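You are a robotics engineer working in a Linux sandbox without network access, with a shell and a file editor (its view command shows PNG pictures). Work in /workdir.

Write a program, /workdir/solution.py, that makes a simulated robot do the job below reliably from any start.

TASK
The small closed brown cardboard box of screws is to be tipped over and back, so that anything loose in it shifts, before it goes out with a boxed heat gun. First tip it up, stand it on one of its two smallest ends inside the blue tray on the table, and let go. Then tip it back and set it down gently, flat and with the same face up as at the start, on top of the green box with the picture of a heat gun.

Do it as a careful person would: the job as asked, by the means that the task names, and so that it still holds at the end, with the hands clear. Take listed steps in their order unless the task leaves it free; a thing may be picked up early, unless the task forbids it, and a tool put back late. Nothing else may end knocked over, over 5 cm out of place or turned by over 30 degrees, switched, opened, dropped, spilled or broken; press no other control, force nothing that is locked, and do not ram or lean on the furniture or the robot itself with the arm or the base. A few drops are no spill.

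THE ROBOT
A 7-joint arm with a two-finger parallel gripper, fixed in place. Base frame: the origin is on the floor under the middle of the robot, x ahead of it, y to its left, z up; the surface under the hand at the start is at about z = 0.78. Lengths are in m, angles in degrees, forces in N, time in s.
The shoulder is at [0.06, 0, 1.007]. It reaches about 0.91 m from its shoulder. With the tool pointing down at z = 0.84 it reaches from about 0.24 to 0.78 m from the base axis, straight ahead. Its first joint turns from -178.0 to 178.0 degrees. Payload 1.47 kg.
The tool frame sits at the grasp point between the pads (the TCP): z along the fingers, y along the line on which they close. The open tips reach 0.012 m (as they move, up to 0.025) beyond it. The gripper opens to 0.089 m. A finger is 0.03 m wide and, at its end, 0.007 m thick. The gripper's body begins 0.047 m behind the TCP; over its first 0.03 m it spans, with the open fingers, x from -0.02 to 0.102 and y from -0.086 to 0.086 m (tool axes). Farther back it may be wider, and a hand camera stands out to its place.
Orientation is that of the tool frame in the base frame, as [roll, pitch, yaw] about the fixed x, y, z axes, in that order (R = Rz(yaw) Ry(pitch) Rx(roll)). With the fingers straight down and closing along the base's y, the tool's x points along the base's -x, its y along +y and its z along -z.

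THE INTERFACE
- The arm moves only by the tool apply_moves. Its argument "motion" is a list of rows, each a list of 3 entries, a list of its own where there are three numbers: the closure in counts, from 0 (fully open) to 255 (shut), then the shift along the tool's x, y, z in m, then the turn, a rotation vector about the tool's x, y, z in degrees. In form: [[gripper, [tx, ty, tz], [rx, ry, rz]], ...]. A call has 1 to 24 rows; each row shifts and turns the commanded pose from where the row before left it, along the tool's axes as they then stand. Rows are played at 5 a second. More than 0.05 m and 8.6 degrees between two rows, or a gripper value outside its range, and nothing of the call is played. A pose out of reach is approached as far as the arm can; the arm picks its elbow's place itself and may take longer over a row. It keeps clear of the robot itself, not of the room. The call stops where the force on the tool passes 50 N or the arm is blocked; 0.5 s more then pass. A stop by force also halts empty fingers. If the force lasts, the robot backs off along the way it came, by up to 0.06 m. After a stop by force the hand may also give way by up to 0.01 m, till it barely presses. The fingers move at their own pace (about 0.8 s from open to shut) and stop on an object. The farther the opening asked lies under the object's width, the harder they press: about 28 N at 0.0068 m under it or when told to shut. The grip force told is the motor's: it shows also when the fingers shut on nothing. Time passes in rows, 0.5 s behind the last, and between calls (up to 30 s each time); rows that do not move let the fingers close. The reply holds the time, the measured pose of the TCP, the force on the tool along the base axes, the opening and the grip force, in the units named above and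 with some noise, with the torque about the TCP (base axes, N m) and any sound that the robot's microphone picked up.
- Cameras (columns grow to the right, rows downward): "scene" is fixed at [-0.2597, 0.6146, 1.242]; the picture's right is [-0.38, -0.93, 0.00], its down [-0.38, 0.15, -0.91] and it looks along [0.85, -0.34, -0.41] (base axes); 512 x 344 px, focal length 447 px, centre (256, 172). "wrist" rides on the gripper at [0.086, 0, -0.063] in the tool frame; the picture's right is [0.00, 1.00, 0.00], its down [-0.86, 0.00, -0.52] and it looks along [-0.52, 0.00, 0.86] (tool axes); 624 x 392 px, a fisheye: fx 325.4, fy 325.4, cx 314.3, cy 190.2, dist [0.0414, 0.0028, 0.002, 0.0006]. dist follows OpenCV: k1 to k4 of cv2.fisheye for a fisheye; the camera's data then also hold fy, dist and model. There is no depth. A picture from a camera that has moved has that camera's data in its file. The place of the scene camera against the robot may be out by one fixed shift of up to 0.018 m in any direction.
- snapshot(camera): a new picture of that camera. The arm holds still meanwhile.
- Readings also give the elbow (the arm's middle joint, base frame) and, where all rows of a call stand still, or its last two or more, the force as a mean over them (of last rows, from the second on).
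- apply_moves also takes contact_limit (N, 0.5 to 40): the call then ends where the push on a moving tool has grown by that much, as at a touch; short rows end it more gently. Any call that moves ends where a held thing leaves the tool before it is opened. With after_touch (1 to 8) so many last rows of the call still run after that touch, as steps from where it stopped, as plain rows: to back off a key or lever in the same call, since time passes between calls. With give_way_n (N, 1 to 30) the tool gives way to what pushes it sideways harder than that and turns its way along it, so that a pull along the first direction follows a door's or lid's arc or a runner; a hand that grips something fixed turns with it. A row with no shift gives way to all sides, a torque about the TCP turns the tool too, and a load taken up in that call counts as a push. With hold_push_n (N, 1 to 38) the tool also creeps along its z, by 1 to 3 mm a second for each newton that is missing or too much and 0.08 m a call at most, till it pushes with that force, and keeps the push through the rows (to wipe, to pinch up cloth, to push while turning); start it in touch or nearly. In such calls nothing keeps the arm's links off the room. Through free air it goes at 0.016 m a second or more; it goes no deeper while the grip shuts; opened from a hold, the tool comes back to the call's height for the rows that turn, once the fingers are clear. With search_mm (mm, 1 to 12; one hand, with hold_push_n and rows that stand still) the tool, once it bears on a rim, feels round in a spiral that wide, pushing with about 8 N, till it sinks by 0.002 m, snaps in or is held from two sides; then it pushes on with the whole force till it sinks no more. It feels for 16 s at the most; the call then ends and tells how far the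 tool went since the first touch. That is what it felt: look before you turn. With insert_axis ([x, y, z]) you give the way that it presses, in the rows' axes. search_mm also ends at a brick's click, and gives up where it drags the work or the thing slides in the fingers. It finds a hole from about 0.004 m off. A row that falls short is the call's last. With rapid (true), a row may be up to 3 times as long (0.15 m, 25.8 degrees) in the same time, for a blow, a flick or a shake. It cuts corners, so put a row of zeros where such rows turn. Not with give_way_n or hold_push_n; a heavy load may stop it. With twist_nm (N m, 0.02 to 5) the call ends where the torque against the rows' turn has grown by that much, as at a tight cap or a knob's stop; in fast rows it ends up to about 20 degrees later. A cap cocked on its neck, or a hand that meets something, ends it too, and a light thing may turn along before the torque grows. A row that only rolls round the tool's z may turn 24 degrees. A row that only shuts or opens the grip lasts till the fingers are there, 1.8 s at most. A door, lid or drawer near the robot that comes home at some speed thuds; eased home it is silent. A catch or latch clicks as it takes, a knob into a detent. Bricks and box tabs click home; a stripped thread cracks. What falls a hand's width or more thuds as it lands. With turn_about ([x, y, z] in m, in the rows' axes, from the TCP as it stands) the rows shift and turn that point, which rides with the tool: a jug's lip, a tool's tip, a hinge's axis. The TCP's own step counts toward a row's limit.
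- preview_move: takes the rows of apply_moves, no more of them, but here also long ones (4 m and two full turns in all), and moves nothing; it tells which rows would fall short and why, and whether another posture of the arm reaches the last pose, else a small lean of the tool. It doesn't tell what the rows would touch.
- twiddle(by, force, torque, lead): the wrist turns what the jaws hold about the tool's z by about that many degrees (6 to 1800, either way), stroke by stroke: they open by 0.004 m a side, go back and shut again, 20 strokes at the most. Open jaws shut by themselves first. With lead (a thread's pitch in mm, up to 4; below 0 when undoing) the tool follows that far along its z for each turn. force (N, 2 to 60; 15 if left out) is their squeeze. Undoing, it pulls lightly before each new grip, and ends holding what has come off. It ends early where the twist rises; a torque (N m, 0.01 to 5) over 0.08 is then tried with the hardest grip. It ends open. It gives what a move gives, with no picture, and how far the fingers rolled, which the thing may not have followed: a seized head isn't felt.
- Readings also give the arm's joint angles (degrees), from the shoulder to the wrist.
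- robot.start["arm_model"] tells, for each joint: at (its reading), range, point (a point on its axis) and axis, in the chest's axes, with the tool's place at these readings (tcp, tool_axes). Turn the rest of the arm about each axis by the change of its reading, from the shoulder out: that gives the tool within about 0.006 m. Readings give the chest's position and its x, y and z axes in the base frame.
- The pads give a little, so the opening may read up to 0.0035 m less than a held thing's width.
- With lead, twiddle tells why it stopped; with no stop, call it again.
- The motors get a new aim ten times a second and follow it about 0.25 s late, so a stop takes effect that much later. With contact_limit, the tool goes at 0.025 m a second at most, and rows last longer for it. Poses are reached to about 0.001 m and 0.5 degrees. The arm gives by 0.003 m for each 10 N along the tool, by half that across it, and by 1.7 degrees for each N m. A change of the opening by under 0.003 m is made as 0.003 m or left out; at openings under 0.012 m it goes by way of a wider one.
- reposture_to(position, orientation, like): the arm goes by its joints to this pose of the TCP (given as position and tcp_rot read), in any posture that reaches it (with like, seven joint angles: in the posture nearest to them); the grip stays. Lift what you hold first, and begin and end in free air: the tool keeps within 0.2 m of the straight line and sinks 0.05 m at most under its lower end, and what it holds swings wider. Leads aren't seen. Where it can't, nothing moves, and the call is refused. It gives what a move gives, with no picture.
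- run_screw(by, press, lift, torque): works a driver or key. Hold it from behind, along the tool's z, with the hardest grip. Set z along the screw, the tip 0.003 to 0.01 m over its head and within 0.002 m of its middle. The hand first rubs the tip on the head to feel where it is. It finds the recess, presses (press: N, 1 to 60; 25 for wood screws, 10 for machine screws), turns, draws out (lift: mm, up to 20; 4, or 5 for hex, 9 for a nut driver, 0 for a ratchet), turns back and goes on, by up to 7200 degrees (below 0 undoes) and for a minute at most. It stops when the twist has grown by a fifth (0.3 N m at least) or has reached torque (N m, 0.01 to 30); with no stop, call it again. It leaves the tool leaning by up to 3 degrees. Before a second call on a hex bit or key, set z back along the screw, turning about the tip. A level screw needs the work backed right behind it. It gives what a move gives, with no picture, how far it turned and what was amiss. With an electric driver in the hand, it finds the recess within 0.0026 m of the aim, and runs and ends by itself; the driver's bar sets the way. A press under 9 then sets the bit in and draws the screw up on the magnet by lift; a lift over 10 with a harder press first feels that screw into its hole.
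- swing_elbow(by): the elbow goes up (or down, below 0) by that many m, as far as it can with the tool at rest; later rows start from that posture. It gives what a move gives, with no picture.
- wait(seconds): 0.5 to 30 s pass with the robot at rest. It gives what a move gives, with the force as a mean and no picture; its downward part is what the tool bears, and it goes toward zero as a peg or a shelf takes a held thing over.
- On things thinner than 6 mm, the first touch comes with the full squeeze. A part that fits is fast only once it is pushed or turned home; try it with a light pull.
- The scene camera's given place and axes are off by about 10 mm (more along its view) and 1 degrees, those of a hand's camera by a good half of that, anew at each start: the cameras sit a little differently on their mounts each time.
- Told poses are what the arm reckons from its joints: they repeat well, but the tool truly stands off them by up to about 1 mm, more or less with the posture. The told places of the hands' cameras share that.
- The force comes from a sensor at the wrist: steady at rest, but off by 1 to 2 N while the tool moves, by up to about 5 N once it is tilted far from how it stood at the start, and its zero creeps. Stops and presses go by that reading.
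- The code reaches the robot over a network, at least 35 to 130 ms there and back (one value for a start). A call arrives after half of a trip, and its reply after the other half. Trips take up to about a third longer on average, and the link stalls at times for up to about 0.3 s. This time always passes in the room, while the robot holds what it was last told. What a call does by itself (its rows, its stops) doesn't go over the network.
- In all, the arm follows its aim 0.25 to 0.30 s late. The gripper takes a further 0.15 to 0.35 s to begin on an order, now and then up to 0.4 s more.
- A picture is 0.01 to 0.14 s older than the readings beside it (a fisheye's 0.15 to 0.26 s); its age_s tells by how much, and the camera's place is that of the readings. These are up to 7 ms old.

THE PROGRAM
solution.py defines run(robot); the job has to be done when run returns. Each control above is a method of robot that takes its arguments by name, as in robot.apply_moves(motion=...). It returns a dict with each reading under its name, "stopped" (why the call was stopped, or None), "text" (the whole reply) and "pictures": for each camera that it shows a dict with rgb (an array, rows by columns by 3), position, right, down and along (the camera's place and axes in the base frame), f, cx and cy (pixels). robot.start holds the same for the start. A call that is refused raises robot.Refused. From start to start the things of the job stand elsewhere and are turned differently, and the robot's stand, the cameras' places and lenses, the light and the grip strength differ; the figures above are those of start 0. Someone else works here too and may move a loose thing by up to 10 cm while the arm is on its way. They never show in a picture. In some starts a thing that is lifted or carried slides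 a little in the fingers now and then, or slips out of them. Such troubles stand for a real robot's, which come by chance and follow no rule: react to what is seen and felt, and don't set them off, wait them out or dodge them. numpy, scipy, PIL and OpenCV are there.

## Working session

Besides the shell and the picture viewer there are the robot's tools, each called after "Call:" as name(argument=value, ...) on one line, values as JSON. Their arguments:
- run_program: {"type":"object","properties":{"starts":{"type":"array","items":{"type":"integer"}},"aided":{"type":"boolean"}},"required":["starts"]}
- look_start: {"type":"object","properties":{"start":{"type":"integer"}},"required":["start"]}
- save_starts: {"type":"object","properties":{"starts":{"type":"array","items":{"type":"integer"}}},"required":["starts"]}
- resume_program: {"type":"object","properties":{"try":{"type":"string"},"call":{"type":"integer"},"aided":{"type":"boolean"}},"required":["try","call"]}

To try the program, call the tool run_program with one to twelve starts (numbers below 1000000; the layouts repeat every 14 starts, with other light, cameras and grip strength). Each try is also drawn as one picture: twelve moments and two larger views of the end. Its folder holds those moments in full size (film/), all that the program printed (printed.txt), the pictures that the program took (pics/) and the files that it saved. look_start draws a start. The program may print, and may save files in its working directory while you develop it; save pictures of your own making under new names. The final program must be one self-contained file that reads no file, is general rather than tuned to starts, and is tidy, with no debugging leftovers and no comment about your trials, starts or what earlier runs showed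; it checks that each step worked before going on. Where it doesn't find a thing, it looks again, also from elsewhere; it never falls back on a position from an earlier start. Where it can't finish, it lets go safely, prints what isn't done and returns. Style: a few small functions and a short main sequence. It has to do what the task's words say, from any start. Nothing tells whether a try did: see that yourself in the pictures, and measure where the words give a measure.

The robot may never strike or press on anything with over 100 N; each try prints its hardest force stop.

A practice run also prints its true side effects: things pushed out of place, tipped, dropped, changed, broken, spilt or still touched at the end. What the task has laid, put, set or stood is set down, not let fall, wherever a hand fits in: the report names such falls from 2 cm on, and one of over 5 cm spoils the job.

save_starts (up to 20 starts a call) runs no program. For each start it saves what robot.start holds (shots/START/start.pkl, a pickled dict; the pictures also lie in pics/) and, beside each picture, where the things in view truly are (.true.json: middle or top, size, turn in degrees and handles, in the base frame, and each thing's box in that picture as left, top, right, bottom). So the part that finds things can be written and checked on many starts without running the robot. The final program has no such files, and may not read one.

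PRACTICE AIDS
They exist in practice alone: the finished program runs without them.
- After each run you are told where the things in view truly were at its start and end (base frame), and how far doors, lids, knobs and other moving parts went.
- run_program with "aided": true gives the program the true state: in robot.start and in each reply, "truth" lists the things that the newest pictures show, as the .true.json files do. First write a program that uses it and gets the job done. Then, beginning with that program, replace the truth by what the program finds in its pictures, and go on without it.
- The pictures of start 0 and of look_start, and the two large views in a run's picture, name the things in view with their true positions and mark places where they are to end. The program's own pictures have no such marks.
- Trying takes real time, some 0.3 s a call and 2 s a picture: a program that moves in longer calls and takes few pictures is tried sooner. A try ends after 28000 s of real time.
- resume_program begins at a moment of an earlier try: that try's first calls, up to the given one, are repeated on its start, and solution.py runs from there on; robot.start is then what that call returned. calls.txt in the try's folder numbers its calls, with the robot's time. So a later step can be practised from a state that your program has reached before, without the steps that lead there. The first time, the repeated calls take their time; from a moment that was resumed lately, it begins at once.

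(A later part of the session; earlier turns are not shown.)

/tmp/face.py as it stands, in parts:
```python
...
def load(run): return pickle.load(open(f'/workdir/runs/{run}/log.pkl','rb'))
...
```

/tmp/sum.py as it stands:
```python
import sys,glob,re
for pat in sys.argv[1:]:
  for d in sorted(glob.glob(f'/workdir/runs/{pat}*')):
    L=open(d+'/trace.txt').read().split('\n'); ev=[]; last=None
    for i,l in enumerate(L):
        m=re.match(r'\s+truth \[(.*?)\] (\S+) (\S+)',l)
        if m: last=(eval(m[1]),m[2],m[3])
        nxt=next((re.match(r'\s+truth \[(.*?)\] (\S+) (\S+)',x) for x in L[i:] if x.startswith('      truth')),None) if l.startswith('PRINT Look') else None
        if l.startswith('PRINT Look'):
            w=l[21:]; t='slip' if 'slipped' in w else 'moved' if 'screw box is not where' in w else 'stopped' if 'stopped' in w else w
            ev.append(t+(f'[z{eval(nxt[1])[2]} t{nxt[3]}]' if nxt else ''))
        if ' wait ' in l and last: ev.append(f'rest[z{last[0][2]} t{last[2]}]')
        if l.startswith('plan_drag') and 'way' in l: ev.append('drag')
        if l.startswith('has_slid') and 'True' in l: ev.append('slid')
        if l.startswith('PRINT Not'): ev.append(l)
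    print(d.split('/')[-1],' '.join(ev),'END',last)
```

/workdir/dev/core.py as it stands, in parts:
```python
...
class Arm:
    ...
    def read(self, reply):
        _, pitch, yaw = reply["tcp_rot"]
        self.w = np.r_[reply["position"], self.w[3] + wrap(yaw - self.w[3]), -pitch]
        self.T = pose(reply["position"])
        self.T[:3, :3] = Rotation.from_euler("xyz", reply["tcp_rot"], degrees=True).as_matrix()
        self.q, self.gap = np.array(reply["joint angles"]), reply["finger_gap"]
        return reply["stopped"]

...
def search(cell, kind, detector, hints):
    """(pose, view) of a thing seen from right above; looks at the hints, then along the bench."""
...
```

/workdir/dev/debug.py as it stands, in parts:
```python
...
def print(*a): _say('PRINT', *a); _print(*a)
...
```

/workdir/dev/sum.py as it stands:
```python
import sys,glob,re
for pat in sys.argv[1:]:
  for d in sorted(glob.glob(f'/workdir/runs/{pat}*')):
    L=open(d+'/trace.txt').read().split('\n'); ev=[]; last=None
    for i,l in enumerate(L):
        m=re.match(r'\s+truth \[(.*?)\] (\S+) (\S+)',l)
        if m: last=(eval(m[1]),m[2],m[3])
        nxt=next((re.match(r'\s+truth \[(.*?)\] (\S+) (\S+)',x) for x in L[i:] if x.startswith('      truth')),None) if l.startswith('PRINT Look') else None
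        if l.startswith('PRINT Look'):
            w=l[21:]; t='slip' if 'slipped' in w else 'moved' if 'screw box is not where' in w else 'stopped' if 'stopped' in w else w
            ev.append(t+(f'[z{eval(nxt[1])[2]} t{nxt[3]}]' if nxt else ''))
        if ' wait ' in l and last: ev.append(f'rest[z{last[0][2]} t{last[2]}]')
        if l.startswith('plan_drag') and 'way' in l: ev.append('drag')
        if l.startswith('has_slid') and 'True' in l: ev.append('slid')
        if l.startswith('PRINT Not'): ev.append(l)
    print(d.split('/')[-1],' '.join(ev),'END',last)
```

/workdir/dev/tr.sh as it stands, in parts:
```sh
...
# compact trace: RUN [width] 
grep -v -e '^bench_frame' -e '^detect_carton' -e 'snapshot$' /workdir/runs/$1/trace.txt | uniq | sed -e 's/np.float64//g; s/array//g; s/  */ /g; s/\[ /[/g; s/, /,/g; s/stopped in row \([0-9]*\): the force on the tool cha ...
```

View /workdir/runs/018_start104/film.png

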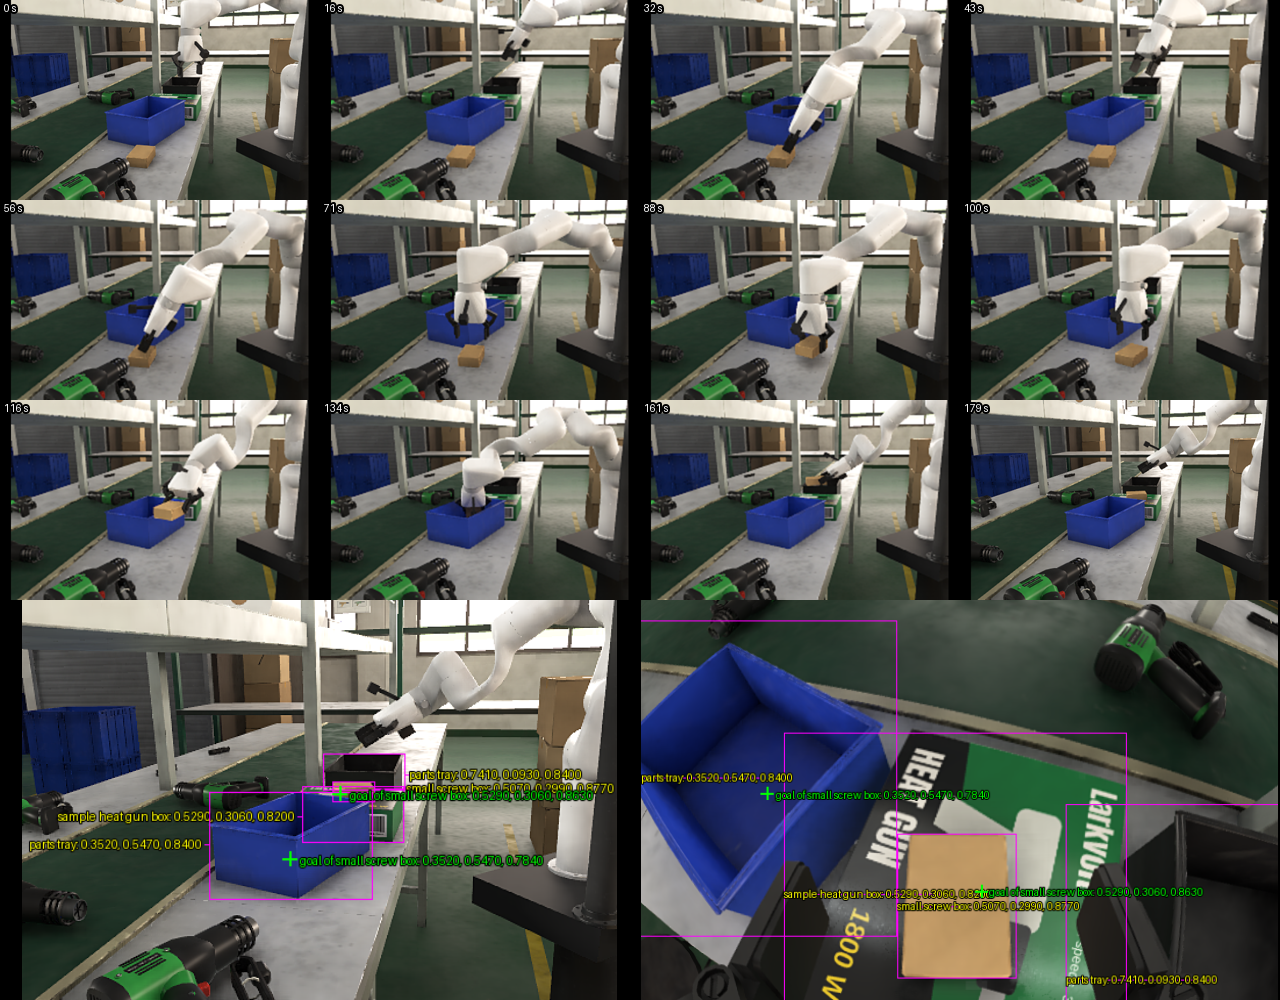

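Call:
run_program(starts=[113,114,115,116,117,118,119,120,121,122,123,124], aided=true)

```text
start 113: the program ran to its end; ended at 241 s after 113 calls; force stops 0; side effects: none; picture: runs/019_start113/film.png
truly, at the start (base frame, m): small screw box middle [0.378, 0.542, 0.797], turned 6.0 degrees; parts tray top [0.47, 0.264, 0.784], turned -99.0 degrees; sample heat gun box middle [0.75, 0.014, 0.82], turned -135.0 degrees; parts tray middle [0.47, 0.264, 0.84], turned -99.0 degrees
truly, at the end (base frame, m): small screw box middle [0.752, 0.015, 0.877], turned -59.0 degrees; sample heat gun box middle [0.75, 0.014, 0.82], turned -135.0 degrees; parts tray middle [0.962, -0.198, 0.84], turned -43.0 degrees; parts tray middle [0.47, 0.264, 0.84], turned -99.0 degrees
Looking again: the screw box slipped out of the fingers.
Looking again: the screw box slipped out of the fingers.
Done: the screw box stood on end in the tray and now lies on the heat gun box.
It fell on the way, so which face is up was judged from how it rolled.

start 114: the program ran to its end; ended at 174 s after 86 calls; force stops 0; side effects: none; picture: runs/019_start114/film.png
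truly, at the start (base frame, m): small screw box middle [0.211, 0.414, 0.797], turned -77.0 degrees; parts tray top [0.442, 0.203, 0.784], turned 60.0 degrees; sample heat gun box middle [0.605, -0.01, 0.82], turned 43.0 degrees; parts tray middle [0.442, 0.203, 0.84], turned 60.0 degrees
truly, at the end (base frame, m): small screw box middle [0.618, -0.02, 0.877], turned -166.0 degrees; sample heat gun box middle [0.605, -0.01, 0.82], turned 43.0 degrees; parts tray middle [0.442, 0.203, 0.84], turned 60.0 degrees; parts tray middle [0.879, -0.186, 0.84], turned -43.0 degrees
Looking again: the screw box slipped out of the fingers.
Looking again: the screw box slipped out of the fingers.
Done: the screw box stood on end in the tray and now lies on the heat gun box.
It fell on the way, so which face is up was judged from how it rolled.

start 115: the program ran to its end; ended at 139 s after 64 calls; force stops 0; side effects: none; picture: runs/019_start115/film.png
truly, at the start (base frame, m): small screw box middle [0.246, 0.533, 0.797], turned 57.0 degrees; parts tray top [0.481, 0.39, 0.784], turned 22.0 degrees; sample heat gun box middle [0.695, 0.2, 0.82], turned -135.0 degrees; parts tray middle [0.481, 0.39, 0.84], turned 22.0 degrees
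truly, at the end (base frame, m): small screw box middle [0.686, 0.211, 0.877], turned 77.0 degrees; sample heat gun box middle [0.695, 0.2, 0.82], turned -135.0 degrees; parts tray middle [0.481, 0.39, 0.84], turned 22.0 degrees; parts tray middle [0.907, -0.012, 0.84], turned -43.0 degrees
truly, parts that move: heat gun switch slides from 0 (shut) to 16 (open) mm: 0 at the start, 0 to 0 on the way, 0 at the end
Looking again: the arm was stopped on its way.
Done: the screw box stood on end in the tray and now lies on the heat gun box.

start 116: the program ran to its end; ended at 100 s after 47 calls; force stops 0; side effects: none; picture: runs/019_start116/film.png
truly, at the start (base frame, m): small screw box middle [0.133, 0.561, 0.797], turned -37.0 degrees; parts tray top [0.327, 0.463, 0.784], turned -129.0 degrees; sample heat gun box middle [0.549, 0.215, 0.82], turned -135.0 degrees; parts tray middle [0.327, 0.463, 0.84], turned -129.0 degrees
truly, at the end (base frame, m): small screw box middle [0.551, 0.216, 0.877], turned -96.0 degrees; sample heat gun box middle [0.549, 0.215, 0.82], turned -135.0 degrees; parts tray middle [0.327, 0.463, 0.84], turned -129.0 degrees; parts tray middle [0.761, 0.003, 0.84], turned -43.0 degrees
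truly, parts that move: heat gun switch slides from 0 (shut) to 16 (open) mm: 0 at the start, 0 to 0 on the way, 0 at the end
Done: the screw box stood on end in the tray and now lies on the heat gun box.

start 117: the program ran to its end; ended at 114 s after 52 calls; force stops 0; side effects: none; picture: runs/019_start117/film.png
truly, at the start (base frame, m): small screw box middle [0.207, 0.47, 0.797], turned 178.0 degrees; parts tray top [0.395, 0.26, 0.784], turned -97.0 degrees; sample heat gun box middle [0.675, -0.009, 0.82], turned -140.0 degrees; parts tray middle [0.395, 0.26, 0.84], turned -97.0 degrees
truly, at the end (base frame, m): small screw box middle [0.676, -0.007, 0.877], turned -136.0 degrees; sample heat gun box middle [0.675, -0.009, 0.82], turned -140.0 degrees; parts tray middle [0.892, -0.199, 0.84], turned -43.0 degrees; parts tray middle [0.395, 0.26, 0.84], turned -97.0 degrees
truly, parts that move: heat gun switch slides from 0 (shut) to 16 (open) mm: 0 at the start, 0 to 0 on the way, 0 at the end
Done: the screw box stood on end in the tray and now lies on the heat gun box.

start 118: the program ran to its end; ended at 158 s after 75 calls; force stops 0; side effects: none; picture: runs/019_start118/film.png
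truly, at the start (base frame, m): small screw box middle [0.126, 0.694, 0.797], turned -135.0 degrees; parts tray top [0.352, 0.547, 0.784], turned -61.0 degrees; sample heat gun box middle [0.529, 0.305, 0.82], turned -135.0 degrees
truly, at the end (base frame, m): small screw box middle [0.506, 0.302, 0.877], turned 153.0 degrees; parts tray top [0.352, 0.547, 0.784], turned -61.0 degrees; sample heat gun box middle [0.529, 0.305, 0.82], turned -135.0 degrees; parts tray middle [0.352, 0.547, 0.84], turned -61.0 degrees; parts tray middle [0.741, 0.093, 0.84], turned -43.0 degrees
truly, parts that move: heat gun switch slides from 0 (shut) to 16 (open) mm: 0 at the start, 0 to 0 on the way, 0 at the end
Done: the screw box stood on end in the tray and now lies on the heat gun box.

start 119: the program ran to its end; ended at 401 s after 177 calls; force stops 0; side effects: none; picture: runs/019_start119/film.png
truly, at the start (base frame, m): small screw box middle [0.088, 0.591, 0.797], turned -135.0 degrees; parts tray top [0.228, 0.414, 0.784], turned -107.0 degrees; sample heat gun box middle [0.491, 0.202, 0.82], turned -135.0 degrees; parts tray middle [0.228, 0.414, 0.84], turned -107.0 degrees
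truly, at the end (base frame, m): small screw box middle [0.493, 0.207, 0.877], turned -64.0 degrees; sample heat gun box middle [0.491, 0.202, 0.82], turned -135.0 degrees; parts tray middle [0.703, -0.01, 0.84], turned -43.0 degrees; parts tray middle [0.228, 0.414, 0.84], turned -107.0 degrees
truly, parts that move: heat gun switch slides from 0 (shut) to 16 (open) mm: 0 at the start, 0 to 0 on the way, 0 at the end
Looking again: the screw box slipped out of the fingers.
Looking again: the screw box slipped out of the fingers.
Looking again: the screw box slipped out of the fingers.
Looking again: the screw box slipped out of the fingers.
Looking again: the screw box slipped out of the fingers.
Done: the screw box stood on end in the tray and now lies on the heat gun box.
It fell on the way, so which face is up was judged from how it rolled.

start 120: the program ran to its end; ended at 106 s after 47 calls; force stops 0; side effects: none; picture: runs/019_start120/film.png
truly, at the start (base frame, m): small screw box middle [0.144, 0.499, 0.797], turned -71.0 degrees; parts tray top [0.416, 0.327, 0.784], turned -39.0 degrees; sample heat gun box middle [0.562, 0.067, 0.82], turned -135.0 degrees; parts tray middle [0.416, 0.327, 0.84], turned -39.0 degrees
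truly, at the end (base frame, m): small screw box middle [0.56, 0.044, 0.877], turned -112.0 degrees; sample heat gun box middle [0.562, 0.067, 0.82], turned -135.0 degrees; parts tray middle [0.416, 0.327, 0.84], turned -39.0 degrees; parts tray middle [0.774, -0.145, 0.84], turned -43.0 degrees
truly, parts that move: heat gun switch slides from 0 (shut) to 16 (open) mm: 0 at the start, 0 to 0 on the way, 0 at the end
Done: the screw box stood on end in the tray and now lies on the heat gun box.

start 121: the program ran to its end; ended at 272 s after 120 calls; force stops 0; side effects: none; picture: runs/019_start121/film.png
truly, at the start (base frame, m): small screw box middle [0.228, 0.438, 0.797], turned -137.0 degrees; sample heat gun box middle [0.692, 0.072, 0.82], turned -135.0 degrees; parts tray middle [0.543, 0.34, 0.84], turned -39.0 degrees
truly, at the end (base frame, m): small screw box middle [0.692, 0.071, 0.877], turned -83.0 degrees; parts tray top [0.543, 0.339, 0.784], turned -39.0 degrees; sample heat gun box middle [0.692, 0.072, 0.82], turned -135.0 degrees; parts tray middle [0.904, -0.14, 0.84], turned -43.0 degrees; parts tray middle [0.543, 0.339, 0.84], turned -39.0 degrees
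truly, parts that move: heat gun switch slides from 0 (shut) to 16 (open) mm: 0 at the start, 0 to 0 on the way, 0 at the end
Looking again: the screw box slipped out of the fingers.
Looking again: the screw box slipped out of the fingers.
Looking again: the screw box slipped out of the fingers.
Done: the screw box stood on end in the tray and now lies on the heat gun box.
It fell on the way, so which face is up was judged from how it rolled.

start 122: the program ran to its end; ended at 104 s after 49 calls; force stops 0; side effects: none; picture: runs/019_start122/film.png
truly, at the start (base frame, m): small screw box middle [0.38, 0.548, 0.797], turned 73.0 degrees; parts tray top [0.433, 0.248, 0.784], turned -136.0 degrees; sample heat gun box middle [0.693, 0.035, 0.82], turned 48.0 degrees; parts tray middle [0.433, 0.248, 0.84], turned -136.0 degrees
truly, at the end (base frame, m): small screw box middle [0.693, 0.036, 0.877], turned 63.0 degrees; sample heat gun box middle [0.693, 0.035, 0.82], turned 48.0 degrees; parts tray middle [0.433, 0.248, 0.84], turned -136.0 degrees; parts tray middle [0.921, -0.158, 0.84], turned -43.0 degrees
Done: the screw box stood on end in the tray and now lies on the heat gun box.

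start 123: the program ran to its end; ended at 933 s after 436 calls; force stops 0; side effects: line block broken; picture: runs/019_start123/film.png
truly, at the start (base frame, m): small screw box middle [0.125, 0.695, 0.797], turned -135.0 degrees; parts tray top [0.265, 0.477, 0.784], turned -51.0 degrees; sample heat gun box middle [0.528, 0.306, 0.82], turned -135.0 degrees; parts tray middle [0.265, 0.477, 0.84], turned -51.0 degrees
truly, at the end (base frame, m): small screw box middle [0.036, 0.65, 0.797], turned 143.0 degrees; sample heat gun box middle [0.528, 0.306, 0.82], turned -135.0 degrees; parts tray middle [0.265, 0.477, 0.84], turned -51.0 degrees; heat gun middle [-0.047, 0.861, 0.816], turned -65.0 degrees; heat gun switch middle [-0.052, 0.893, 0.816], slid to 0.0 (shut 0.0, open 0.016)
truly, parts that move: heat gun switch slides from 0 (shut) to 16 (open) mm: 0 at the start, 0 to 0 on the way, 0 at the end
Looking again: the fingers got no hold by which to lift the screw box.
Looking again: the fingers got no hold by which to lift the screw box.
Looking again: the fingers got no hold by which to lift the screw box.
Looking again: the fingers got no hold by which to lift the screw box.
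Looking again: the fingers got no hold by which to lift the screw box.
Looking again: the fingers got no hold by which to lift the screw box.
Looking again: the fingers got no hold by which to lift the screw box.
Looking again: the fingers got no hold by which to lift the screw box.
Looking again: the fingers got no hold by which to lift the screw box.
Looking again: the fingers got no hold by which to lift the screw box.
Looking again: the fingers got no hold by which to lift the screw box.
Looking again: the fingers got no hold by which to lift the screw box.
Looking again: the fingers got no hold by which to lift the screw box.
Looking again: the fingers got no hold by which to lift the screw box.
Looking again: the fingers got no hold by which to lift the screw box.
Looking again: the screw box is not where it was.
Looking again: the fingers got no hold by which to lift the screw box.
Looking again: the fingers got no hold by which to lift the screw box.
Looking again: the screw box is not where it was.
Looking again: the fingers got no hold by which to lift the screw box.
Looking again: the fingers got no hold by which to lift the screw box.
Looking again: the fingers got no hold by which to lift the screw box.
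Looking again: the fingers got no hold by which to lift the screw box.
Looking again: the fingers got no hold by which to lift the screw box.
Not done: standing the screw box in the tray and laying it on the heat gun box; too many tries went wrong.

start 124: the program ran to its end; ended at 146 s after 68 calls; force stops 0; side effects: none; picture: runs/019_start124/film.png
truly, at the start (base frame, m): small screw box middle [0.239, 0.615, 0.797], turned 57.0 degrees; sample heat gun box middle [0.578, 0.177, 0.82], turned 44.0 degrees; parts tray middle [0.392, 0.443, 0.84], turned -44.0 degrees
truly, at the end (base frame, m): small screw box middle [0.55, 0.171, 0.877], turned 79.0 degrees; sample heat gun box middle [0.578, 0.177, 0.82], turned 44.0 degrees; parts tray middle [0.392, 0.443, 0.84], turned -44.0 degrees; parts tray middle [0.816, 0.018, 0.84], turned -43.0 degrees
truly, parts that move: heat gun switch slides from 0 (shut) to 16 (open) mm: 0 at the start, 0 to 0 on the way, 0 at the end
Done: the screw box stood on end in the tray and now lies on the heat gun box.
```

```bash
cd /workdir/dev; python3 sum.py 019
```

```text
019_start113 rest[z0.797 t0] slip[z0.797 t0] slip[z0.801 t0] drag rest[z0.834 t90] rest[z0.877 t0] END ((0.752, 0.015, 0.877), '-59.0', '0')
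019_start114 slip[z0.797 t0] slip[z0.797 t0] rest[z0.834 t90] rest[z0.877 t0] END ((0.618, -0.02, 0.877), '-166.0', '0')
019_start115 stopped[z0.797 t0] rest[z0.834 t90] rest[z0.877 t0] END ((0.686, 0.211, 0.877), '77.0', '0')
019_start116 rest[z0.834 t90] rest[z0.877 t0] END ((0.551, 0.216, 0.877), '-96.0', '0')
019_start117 rest[z0.834 t90] rest[z0.877 t0] END ((0.676, -0.007, 0.877), '-136.0', '0')
019_start118 drag rest[z0.797 t0] rest[z0.834 t90] rest[z0.877 t0] END ((0.506, 0.302, 0.877), '153.0', '0')
019_start119 rest[z0.797 t0] slip[z0.801 t180] drag rest[z0.801 t180] slip[z0.802 t180] slip[z0.819 t90] rest[z0.834 t90] slip[z0.801 t0] slip[z0.801 t0] rest[z0.877 t0] END ((0.493, 0.207, 0.877), '-64.0', '0')
019_start120 rest[z0.834 t90] rest[z0.877 t0] END ((0.56, 0.044, 0.877), '-112.0', '0')
019_start121 slip[z0.801 t0] rest[z0.801 t0] slip[z0.801 t0] rest[z0.834 t90] slip[z0.801 t0] rest[z0.877 t0] END ((0.692, 0.071, 0.877), '-83.0', '0')
019_start122 rest[z0.834 t90] rest[z0.877 t0] END ((0.693, 0.036, 0.877), '63.0', '0')
019_start123 rest[z0.797 t0] the fingers got no hold by which to lift the screw box.[z0.797 t0] the fingers got no hold by which to lift the screw box.[z0.797 t0] the fingers got no hold by which to lift the screw box.[z0.797 t0] the fingers got no hold by which to lift the screw box.[z0.797 t0] the fingers got no hold by which to lift the screw box.[z0.797 t0] the fingers got no hold by which to lift the screw box.[z0.797 t0] the fingers got no hold by which to lift the screw box.[z0.797 t0] the fingers got no hold by which to lift the screw box.[z0.797 t0] the fingers got no hold by which to lift the screw box.[z0.797 t0] the fingers got no hold by which to lift the screw box.[z0.797 t0] the fingers got no hold by which to lift the screw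 box.[z0.797 t0] the fingers got no hold by which to lift the screw box.[z0.797 t0] the fingers got no hold by which to lift the screw box.[z0.797 t0] the fingers got no hold by which to lift the screw box.[z0.797 t0] the fingers got no hold by which to lift the screw box.[z0.797 t0] moved[z0.797 t0] the fingers got no hold by which to lift the screw box.[z0.797 t0] the fingers got no hold by which to lift the screw box.[z0.797 t0] moved[z0.797 t0] the fingers got no hold by which to lift the screw box.[z0.797 t0] the fingers got no hold by which to lift the screw box.[z0.797 t0] the fingers got no hold by which to lift the screw box.[z0.797 t0] the fingers got no hold by which to lift the screw box.[z0.797 t0] the fingers got no hold by which to lift the screw box.[z0.797 t0] PRINT Not done: standing the screw box in the tray and laying it on the heat gun box; too many tries went wrong. END ((0.036, 0.65, 0.797), '143.0', '0')
019_start124 rest[z0.797 t0] rest[z0.834 t90] rest[z0.877 t0] END ((0.55, 0.171, 0.877), '79.0', '0')
```

```bash
cd /workdir/dev; grep -v -e '^bench_frame' -e '^detect_carton' -e 'snapshot$' /workdir/runs/019_start123/trace.txt | sed -e 's/np.float64//g; s/array//g; s/  */ /g; s/\[ /[/g; s/, /,/g; s/ apply//' | cut -c1-200 | sed -n 8,85p; grep -c . /workdir/runs/019_start123/trace.txt; grep -n -i -e heard -e blocked -e "stopped in" /workdir/runs/019_start123/trace.txt | cut -c1-330 | head
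```

```text
calibrate () -> (T([0.0013 0.0007 0.0121] rv[0.1 -0.1 0. ]),T([0.2646 0.4768 0.84 ] rv[0. 0. -50.6])) 0.1s
 #7 13 14.8 [0.1089,0.6714,1.079] [179.8,-30.8,85.9] [39,27,59,89,-33,48,19] F [-0.1,-0.1,0.0] 0.0889 0.1 
 truth [0.125,0.695,0.797] -135.0 0 in tool [-0.123 0.013 0.255]
 #9 9 17.7 [-0.0985,0.6492,1.0798] [179.9,-31.4,103.6] [53,27,64,91,-36,48,21] F [-0.1,0.4,0.2] 0.0889 0.1 
 truth [0.125,0.695,0.797] -135.0 0 in tool [-0.154 0.228 0.238]
 #11 17 22.2 [0.2888,0.4641,1.0813] [179.7,-30.5,64.3] [-44,33,120,122,-44,50,30] F [-0.3,0.1,0.1] 0.0889 0.0 
 truth [0.125,0.695,0.797] -135.0 0 in tool [-0.026 -0.249 0.313]
 #13 19 27.1 [0.6356,0.1302,1.078] [-179.6,-30.9,12.5] [-68,38,100,108,-54,55,34] F [-0.5,-0.3,-0.1] 0.0889 0.0 
 truth [0.125,0.695,0.797] -135.0 0 in tool [-0.467 -0.662 0.053]
 #15 8 29.8 [0.5121,0.2216,1.079] [179.7,-31.3,26.2] [-78,42,121,124,-54,56,37] F [-0.3,-0.3,0.0] 0.0889 0.1 
 truth [0.125,0.695,0.797] -135.0 0 in tool [-0.265 -0.597 0.166]
 #17 5 31.8 [0.4606,0.2655,1.0805] [-179.7,-31.1,33.1] [-76,44,126,128,-52,57,37] F [-0.3,-0.2,-0.1] 0.0889 0.0 
 truth [0.125,0.695,0.797] -135.0 0 in tool [-0.186 -0.542 0.222]
search (heat gun box) -> (T([0.5295 0.3063 0.82 ] rv[0. 0. -136.]),.) 1.7s
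 #19 20 37.3 [0.1082,0.6699,1.0792] [180.0,-30.8,86.0] [36,28,63,89,-36,49,21] F [-0.2,0.0,0.2] 0.0889 0.1 
 truth [0.125,0.695,0.797] -135.0 0 in tool [-0.122 0.015 0.256]
search (screw box) -> (T([0.1251 0.6957 0.7975] rv[0. 0. 45.4]),.) 0.3s
plan_transfer (tray_spots/0.96) -> None 0.0s
plan_transfer (bench_spots/0.00) -> (G(front[0. 1. 0.] tilt 7.5 carry 7.5 up[0. 0. 1.] w0.07),way) 2.5s
 #21 10 43.0 [0.1246,0.6955,0.8752] [-179.8,-7.5,135.6] [56,62,56,59,-43,74,-35] F [0.0,0.1,0.2] 0.0889 0.0 
 truth [0.125,0.695,0.797] -135.0 0 in tool [-0.011 0. 0.077]
track (screw box) -> T([0.1261 0.6952 0.7975] rv[0. 0. 45.6]) proof 0.95 0.1s
 #23 3 44.5 [0.1257,0.6951,0.8753] [-179.8,-7.5,135.6] [55,62,56,59,-43,74,-35] F [-0.3,-0.1,-0.2] 0.0889 0.1 
 #24 5 6 48.4 [0.1262,0.6953,0.8044] [179.8,-7.3,135.2] [55,66,53,64,-46,66,-33] F [-0.1,0.2,0.0] 0.0889 0.0 
 truth [0.125,0.695,0.797] -135.0 0 in tool [-0. -0.001 0.007]
track (screw box) -> T([0.1265 0.6954 0.7975] rv[0. 0. 45.]) proof 0.96 0.1s
 #26 3 6 49.9 [0.1269,0.696,0.8047] [-179.9,-8.0,135.2] [55,66,53,64,-45,65,-34] F [-0.1,0.1,-0.1] 0.0889 0.1 
 #27 6 53.2 [0.1272,0.6958,0.8063] [-179.9,-8.0,135.2] [55,66,53,64,-45,66,-34] F [-0.6,0.3,1.3] 0.0652 16.9 
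 truth [0.126,0.696,0.798] -135.0 0 in tool [-0. -0.001 0.008]
 #28 5 54.9 [0.1267,0.6961,0.8344] [179.9,-7.3,135.2] [55,64,54,62,-44,69,-34] F [-0.1,0.1,-0.7] 0.0648 17.3 
 truth [0.125,0.696,0.826] -135.0 1 in tool [0. -0.001 0.008]
 truth [0.125,0.696,0.826] -135.0 1 in tool [0. -0.001 0.008]
has_slid () -> False T([-0.001 -0.0008 0.0087] rv[172. 0.1 90.2]) 0.2s
 #30 15 62.1 [0.0407,0.639,0.8371] [179.8,-7.4,50.9] [62,45,42,87,-40,58,65] F [-0.1,0.1,-0.6] 0.0644 15.1 ['heard: crack']
 truth [0.039,0.639,0.825] 141.0 0 in tool [-0.003 -0.001 0.012]
 truth [0.039,0.639,0.825] 141.0 0 in tool [-0.003 -0.001 0.012]
has_slid () -> False T([-0.001 -0.0008 0.0087] rv[172. 0.1 90.2]) 0.2s
 #32 4 8 63.9 [0.0403,0.6399,0.8364] [-180.0,-8.0,50.9] [63,44,41,87,-40,57,65] F [-0.1,0.0,-0.5] 0.0644 15.4 
 truth [0.039,0.64,0.825] 141.0 1 in tool [-0.002 -0.001 0.011]
 #33 18 2.5 68.4 [0.0405,0.6396,0.8097] [-179.9,-8.0,50.9] [63,47,40,88,-42,54,66] F [0.0,-0.1,0.3] 0.0644 15.5 stopped in row 18: the force on the tool changed by as much as was ask ["stopped in row 
 truth [0.039,0.64,0.798] 141.0 1 in tool [-0.002 -0.001 0.012]
 #34 6 70.9 [0.0405,0.6396,0.8097] [-180.0,-8.0,50.9] [63,47,40,88,-42,54,66] F [-0.2,-0.2,-0.2] 0.0886 0.0 
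 truth [0.039,0.64,0.797] 141.0 0 in tool [-0.002 -0.001 0.012]
 #35 7 72.9 [0.0406,0.6395,0.8806] [-179.8,-8.1,50.9] [62,41,43,86,-37,61,63] F [-0.3,0.0,-0.2] 0.0886 0.2 
 #36 wait 0 75.0 [0.0406,0.6394,0.8803] [-179.9,-8.1,50.9] [62,41,43,86,-37,61,63] F [-0.3,-0.2,-0.2] 0.0886 0.0 
 truth [0.039,0.64,0.797] 141.0 0 in tool [-0.012 -0.001 0.082]
track (screw box) -> T([0.0384 0.6385 0.7975] rv[0. 0. -39.5]) proof 0.66 0.1s
plan_transfer (tray_spots/0.96) -> (G(front[0. 1. 0.] tilt 52.5 carry 52.5 up[-0. -1. -0.] w0.07),way) 0.9s
 #38 9 78.8 [0.0202,0.6169,0.8777] [-179.9,-52.3,50.4] [80,25,26,114,-91,47,121] F [-0.3,-0.3,-0.5] 0.0886 0.0 
 truth [0.039,0.64,0.797] 141.0 0 in tool [-0.046 -0. 0.073]
track (screw box) -> T([0.0379 0.6411 0.7975] rv[0. 0. -38.9]) proof 0.67 0.1s
 #40 3 80.4 [0.0201,0.6192,0.8776] [179.7,-52.7,51.2] [80,26,26,114,-92,47,121] F [-0.5,-0.1,-0.3] 0.0886 0.1 
 #41 5 6 84.2 [0.0206,0.6195,0.8082] [-179.6,-52.8,51.1] [82,34,24,112,-101,48,131] F [-0.5,-0.2,-0.3] 0.0886 0.1 
 truth [0.039,0.64,0.797] 141.0 0 in tool [0.008 0.002 0.029]
track (screw box) -> T([0.0431 0.6434 0.7975] rv[0. 0. -38.8]) proof 0.82 0.1s
 #43 3 6 85.9 [0.0249,0.622,0.8078] [180.0,-52.2,51.0] [82,34,24,111,-100,48,130] F [-0.7,-0.2,-0.2] 0.0886 0.0 
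 #44 6 88.3 [0.0249,0.6219,0.8082] [180.0,-52.2,51.0] [82,34,24,111,-100,48,130] F [-0.7,0.1,0.0] 0.0644 16.2 
 truth [0.039,0.641,0.798] 141.0 0 in tool [0.006 -0.001 0.025]
 #45 6 90.8 [0.0249,0.6219,0.8082] [-180.0,-52.1,51.0] [82,34,24,111,-100,48,130] F [-0.7,0.0,-0.5] 0.0886 0.1 
 truth [0.039,0.641,0.797] 141.0 0 in tool [0.006 -0.001 0.026]
PRINT Looking again: the fingers got no hold by which to lift the screw box.
 #46 7 92.9 [0.0252,0.6216,0.878] [-180.0,-52.2,51.0] [79,26,26,113,-92,47,120] F [-0.5,-0.1,-0.3] 0.0886 0.0 
let_go () -> None 0.0s
 #47 17 97.0 [0.0391,0.3795,1.1199] [-180.0,0.1,51.0] [70,-19,18,110,6,88,36] F [-0.1,0.2,-0.3] 0.0886 0.2 
 #48 repos 0 99.2 [0.21,0.3488,1.1196] [179.9,-10.1,96.8] [64,-26,0,119,5,78,-34] F [-0.3,0.3,0.0] 0.0886 0.1 
 #49 8 101.5 [0.2324,0.4034,1.0805] [180.0,-30.9,66.8] [56,-31,9,138,8,41,-6] F [-0.5,0.0,-0.2] 0.0886 0.2 
 truth [0.039,0.641,0.797] 141.0 0 in tool [-0.024 -0.271 0.316]
search (blue tray) -> (T([0.2648 0.4769 0.84 ] rv[0. 0. 129.4]),.) 0.5s
 #51 11 105.0 [0.4628,0.2623,1.0795] [180.0,-31.1,33.2] [35,-22,-2,132,-1,38,0] F [-0.4,-0.2,-0.3] 0.0886 0.0 
 truth [0.039,0.641,0.797] 141.0 0 in tool [-0.272 -0.549 0.166]
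search (heat gun box) -> (T([0.5312 0.3085 0.82 ] rv[0. 0. -136.]),.) 0.2s
 #53 20 110.1 [0.0461,0.5645,1.0813] [-179.9,-30.9,91.1] [64,-6,26,116,4,38,-3] F [0.0,0.1,-0.1] 0.0886 0.1 
 truth [0.039,0.641,0.797] 141.0 0 in tool [-0.08 -0.005 0.283]
search (screw box) -> (T([0.0395 0.6405 0.7975] rv[0. 0. 141.]),.) 0.7s
name_faces () -> T([0.0395 0.6405 0.7975] rv[0. 0. -39.]) last T([0.0431 0.6434 0.7975] rv[0. 0. -38.8]) fell False 0.0s
plan_transfer (tray_spots/0.96) -> (G(front[0. 1. 0.] tilt 52.5 carry 52.5 up[-0. -1. -0.] w0.07),way) 0.7s
 #55 10 114.3 [0.0213,0.6189,0.8781] [-179.8,-52.6,51.0] [81,25,24,114,-92,46,121] F [-0.4,-0.1,-0.2] 0.0886 0.0 
 truth [0.039,0.641,0.797] 141.0 0 in tool [-0.047 0. 0.072]
879
61:   #30 apply 15  62.1 [0.0407, 0.639, 0.8371] [179.8, -7.4, 50.9] [62, 45, 42, 87, -40, 58, 65] F [-0.1, 0.1, -0.6] 0.0644 15.1  ['heard: crack']
68:   #33 apply 18 2.5 68.4 [0.0405, 0.6396, 0.8097] [-179.9, -8.0, 50.9] [63, 47, 40, 88, -42, 54, 66] F [0.0, -0.1, 0.3] 0.0644 15.5 stopped in row 18: the force on the tool changed by as much as was ask ["stopped in row 18: the force on the tool changed by as much as was asked; the commanded pose now lies on the row's line, a
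```

View /workdir/runs/019_start123/film.png

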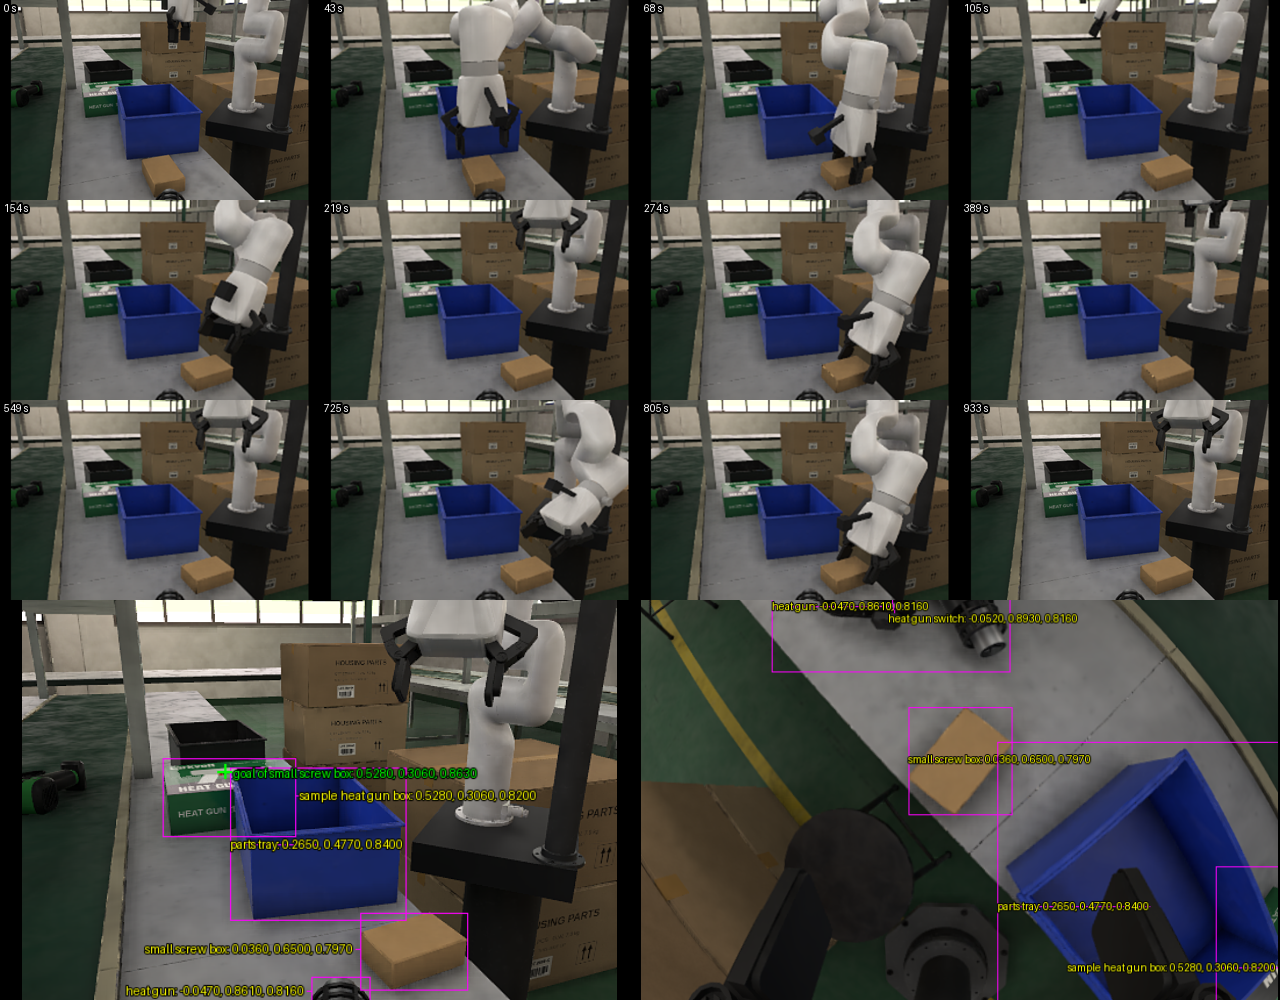

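```bash
cd /workdir/dev; cat > grips.py <<'EOF'
import sys,glob,re
for pat in sys.argv[1:]:
  for d in sorted(glob.glob(f'/workdir/runs/{pat}*')):
    try: L=open(d+'/trace.txt').read().split('\n')
    except: continue
    out=[]; prev=0; allf=[]
    for l in L:
        m=re.search(r'\] (0\.\d+) (\d+\.\d)',l[l.find(' F '):]) if ' F ' in l else None
        if m:
            g,f=float(m[1]),float(m[2])
            if f>3: allf.append(f)
            if f>3 and prev<3: out.append('%.1f/%.0f'%(1000*g,f))
            prev=f
        if 'crack' in l: out.append('CRACK')
    print(d.split('/')[-1].replace('_start','s'),' '.join(out[:4]),'max',max(allf,default=0),end=' | ')
EOF
python3 grips.py 014 015 016 017 018 019; echo; python3 - <<'EOF'
import pickle
L=pickle.load(open('/workdir/runs/019_start123/log.pkl','rb'))
for i in (27,28,30): print(L[i][1] if i==27 else '',L[i][2]['text'][-600:],'\n')
print([t for t in L[40][2].get('truth',[])+L[39][2]['truth'] if 'screw' in t['name']])
print(L[0][2].keys()); print(L[0][2]['text'][:1500])
EOF
```

```text
014s60 68.4/23 68.1/24 max 23.6 | 014s61 68.0/23 68.4/23 68.0/23 68.4/24 max 24.0 | 014s62 68.5/25 68.5/25 68.5/23 max 25.3 | 014s63 68.8/24 68.8/25 68.5/25 max 25.2 | 014s64 68.4/24 68.4/24 68.4/23 68.8/24 max 24.4 | 014s65 68.8/23 68.5/23 68.5/24 68.5/23 max 23.9 | 014s66  max 0 | 014s67 68.5/24 68.0/24 68.5/23 max 24.7 | 014s68 68.9/18 68.4/18 68.4/18 max 18.4 | 014s69 68.3/22 68.3/21 68.3/22 68.3/22 max 22.7 | 014s70 68.4/24 68.4/24 68.4/24 68.7/24 max 25.4 | 014s71 68.4/24 68.4/24 68.4/24 68.4/24 max 24.5 | 015s66 68.3/24 68.9/24 max 24.7 | 015s72 68.4/24 68.0/23 max 24.0 | 015s73  max 0 | 015s74 65.5/17 65.5/18 max 17.9 | 015s75 67.9/22 68.3/22 max 22.5 | 015s76 68.4/24 66.9/24 66.5/22 66.9/22 max 24.5 | 015s77 68.4/24 68.4/23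 68.4/24 68.1/23 max 24.7 | 015s78 68.3/23 68.3/24 max 24.2 | 015s79 68.4/20 68.8/20 68.4/20 68.4/20 max 20.9 | 015s80 68.4/23 68.4/24 max 23.8 | 015s81 68.5/22 67.9/22 67.9/22 max 22.2 | 015s82 68.4/24 68.4/25 68.4/24 max 25.1 | 016s73 66.1/22 65.2/18 max 22.9 | 016s76 68.4/24 68.4/24 68.4/23 68.0/22 max 24.2 | 016s83 68.3/19 68.3/20 max 19.9 | 016s84 68.4/25 68.4/24 68.4/25 68.4/24 max 25.3 | 016s85 68.3/18 68.3/20 68.3/20 68.3/20 max 19.9 | 016s86 68.0/23 68.0/22 68.0/23 68.0/22 max 23.2 | 016s87 67.9/20 67.9/20 max 20.9 | 016s88 68.4/23 68.4/23 max 24.0 | 016s89 68.8/24 68.4/24 68.8/22 68.4/24 max 24.8 | 016s90 68.3/18 68.3/19 68.7/20 max 19.6 | 016s91 68.5/24 67.8/24 67.8/24 max 24.8 | 016s92 68.3/24 68.3/24 max 24.1 | 017s100 68.5/24 68.9/24 max 24.4 | 017s101 68.9/19 69.3/19 max 19.9 | 017s102 68.8/24 68.4/24 max 24.4 | 017s86 68.0/22 68.0/23 68.0/23 66.9/22 max 23.1 | 017s89 69.2/25 69.2/24 68.8/24 68.4/25 max 25.2 | 017s93 68.4/23 34.0/25 34.0/25 34.0/25 max 26.0 | 017s94 68.4/24 68.4/24 68.9/24 68.4/25 max 24.9 | 017s95 68.3/24 68.3/25 68.3/23 max 25.1 | 017s96 68.5/24 68.5/24 68.5/23 68.5/24 max 24.1 | 017s97 68.5/23 68.5/24 68.5/24 68.5/24 max 25.2 | 017s98 68.5/24 68.8/25 max 25.5 | 017s99 68.8/19 68.4/19 68.4/19 max 19.3 | 018s103 68.3/21 68.3/22 max 22.4 | 018s104 68.5/24 68.5/23 68.5/23 max 23.9 | 018s105 65.7/22 65.7/21 65.7/21 max 23.0 | 018s106 68.4/24 68.4/24 68.4/24 68.8/26 max 26.1 | 018s107 68.4/18 68.4/18 max 19.3 | 018s108 68.4/20 68.4/20 max 20.6 | 018s109 68.3/24 68.3/25 68.3/25 max 25.6 | 018s110 68.5/24 68.5/25 68.5/24 max 25.3 | 018s111 68.5/21 68.5/20 68.5/22 34.1/22 max 22.1 | 018s112 68.3/24 68.8/26 max 25.9 | 018s89 68.8/25 68.4/24 max 24.7 | 018s97 68.5/24 68.5/24 68.5/23 max 24.2 | 019s113 68.5/24 68.5/25 68.5/26 68.5/25 max 25.5 | 019s114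 68.5/24 68.5/24 68.5/24 68.9/25 max 25.8 | 019s115 68.4/24 68.4/24 max 24.4 | 019s116 68.4/24 68.4/23 max 24.1 | 019s117 67.5/22 67.1/21 max 22.4 | 019s118 68.0/24 67.6/22 66.4/25 max 24.6 | 019s119 68.4/21 68.4/22 68.4/21 68.4/22 max 22.2 | 019s120 67.8/23 68.5/24 max 23.9 | 019s121 68.4/24 68.1/24 68.4/23 68.4/23 max 24.1 | 019s122 68.4/24 68.4/25 max 25.4 | 019s123 65.2/17 CRACK 64.4/16 64.4/16 max 17.3 | 019s124 68.4/20 68.4/22 68.4/22 max 22.1 | 
{'motion': [[86, [0, 0, 0], [0, 0, 0]], [86, [0, 0, 0], [0, 0, 0]], [86, [0, 0, 0], [0, 0, 0]], [86, [0, 0, 0], [0, 0, 0]], [86, [0, 0, 0], [0, 0, 0]], [86, [0, 0, 0], [0, 0, 0]]]} time_s: 53.2
position: [0.1272, 0.6958, 0.8063]
tcp_rot: [-179.9, -8.0, 135.2]
contact_force: [-0.6, 0.3, 1.3]
mean force: [-0.09, -0.04, 1.49]
ft_torque: [0.16, -0.01, 0.0]
finger_gap: 0.0652
finger_force: 16.9
joint angles: [54.6, 65.7, 53.1, 63.5, -45.2, 65.5, -33.6]
elbow: [0.1881, 0.2521, 1.099]
joints allow a turn about the tool's z of: [230.0, -140.0]
chest position: [0.0001, -0.0003, 1.007]
chest axes: [[1.0, 0.0, 0.0], [0.0, 1.0, 0.0001], [0.0, -0.0001, 1.0]] 

 time_s: 54.9
position: [0.1267, 0.6961, 0.8344]
tcp_rot: [179.9, -7.3, 135.2]
contact_force: [-0.1, 0.1, -0.7]
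mean force: [0.07, 0.04, -0.62]
ft_torque: [-0.02, 0.0, -0.02]
finger_gap: 0.0648
finger_force: 17.3
joint angles: [55.4, 63.5, 53.5, 61.9, -44.0, 68.8, -33.9]
elbow: [0.182, 0.2508, 1.1099]
joints allow a turn about the tool's z of: [230.0, -140.0]
chest position: [0.0001, -0.0002, 1.007]
chest axes: [[1.0, 0.0, 0.0], [0.0, 1.0, 0.0], [0.0, 0.0, 1.0]] 

 time_s: 62.1
position: [0.0407, 0.639, 0.8371]
tcp_rot: [179.8, -7.4, 50.9]
contact_force: [-0.1, 0.1, -0.6]
mean force: [-0.06, -0.02, -0.68]
ft_torque: [-0.02, -0.03, -0.01]
finger_gap: 0.0644
finger_force: 15.1
joint angles: [62.5, 44.7, 41.5, 86.8, -40.0, 57.6, 64.8]
elbow: [0.1369, 0.2238, 1.1869]
joints allow a turn about the tool's z of: [140.0, -250.0]
chest position: [0.0001, -0.0002, 1.007]
chest axes: [[1.0, 0.0, 0.0], [0.0, 1.0, 0.0], [0.0, 0.0, 1.0]]
heard: crack 

[{'name': 'small screw box', 'centre': [0.039, 0.64, 0.797], 'size': [0.07, 0.1, 0.035], 'yaw': 141.0, 'tilt': 0, 'foot_top_z': [0.78, 0.815]}, {'name': 'small screw box', 'centre': [0.039, 0.64, 0.797], 'size': [0.07, 0.1, 0.035], 'yaw': 141.0, 'tilt': 0, 'foot_top_z': [0.78, 0.815]}]
dict_keys(['stopped', 'text', 'time_s', 'position', 'tcp_rot', 'contact_force', 'ft_torque', 'finger_gap', 'finger_force', 'joint angles', 'elbow', 'chest position', 'chest axes', 'truth', 'pictures', 'arm_model'])
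time_s: 0.0
position: [0.2166, 0.3875, 1.0758]
tcp_rot: [-180.0, 0.0, 179.9]
contact_force: [0.0, 0.0, 0.0]
ft_torque: [0.0, 0.0, 0.0]
finger_gap: 0.0889
finger_force: 0.0
joint angles: [67.4, -11.8, 0.5, 111.7, 0.1, 80.2, -112.0]
elbow: [0.0561, -0.0079, 1.305]
chest position: [0.0001, -0.0002, 1.007]
chest axes: [[1.0, 0.0002, 0.0], [-0.0002, 1.0, 0.0], [0.0, 0.0, 1.0]]
```

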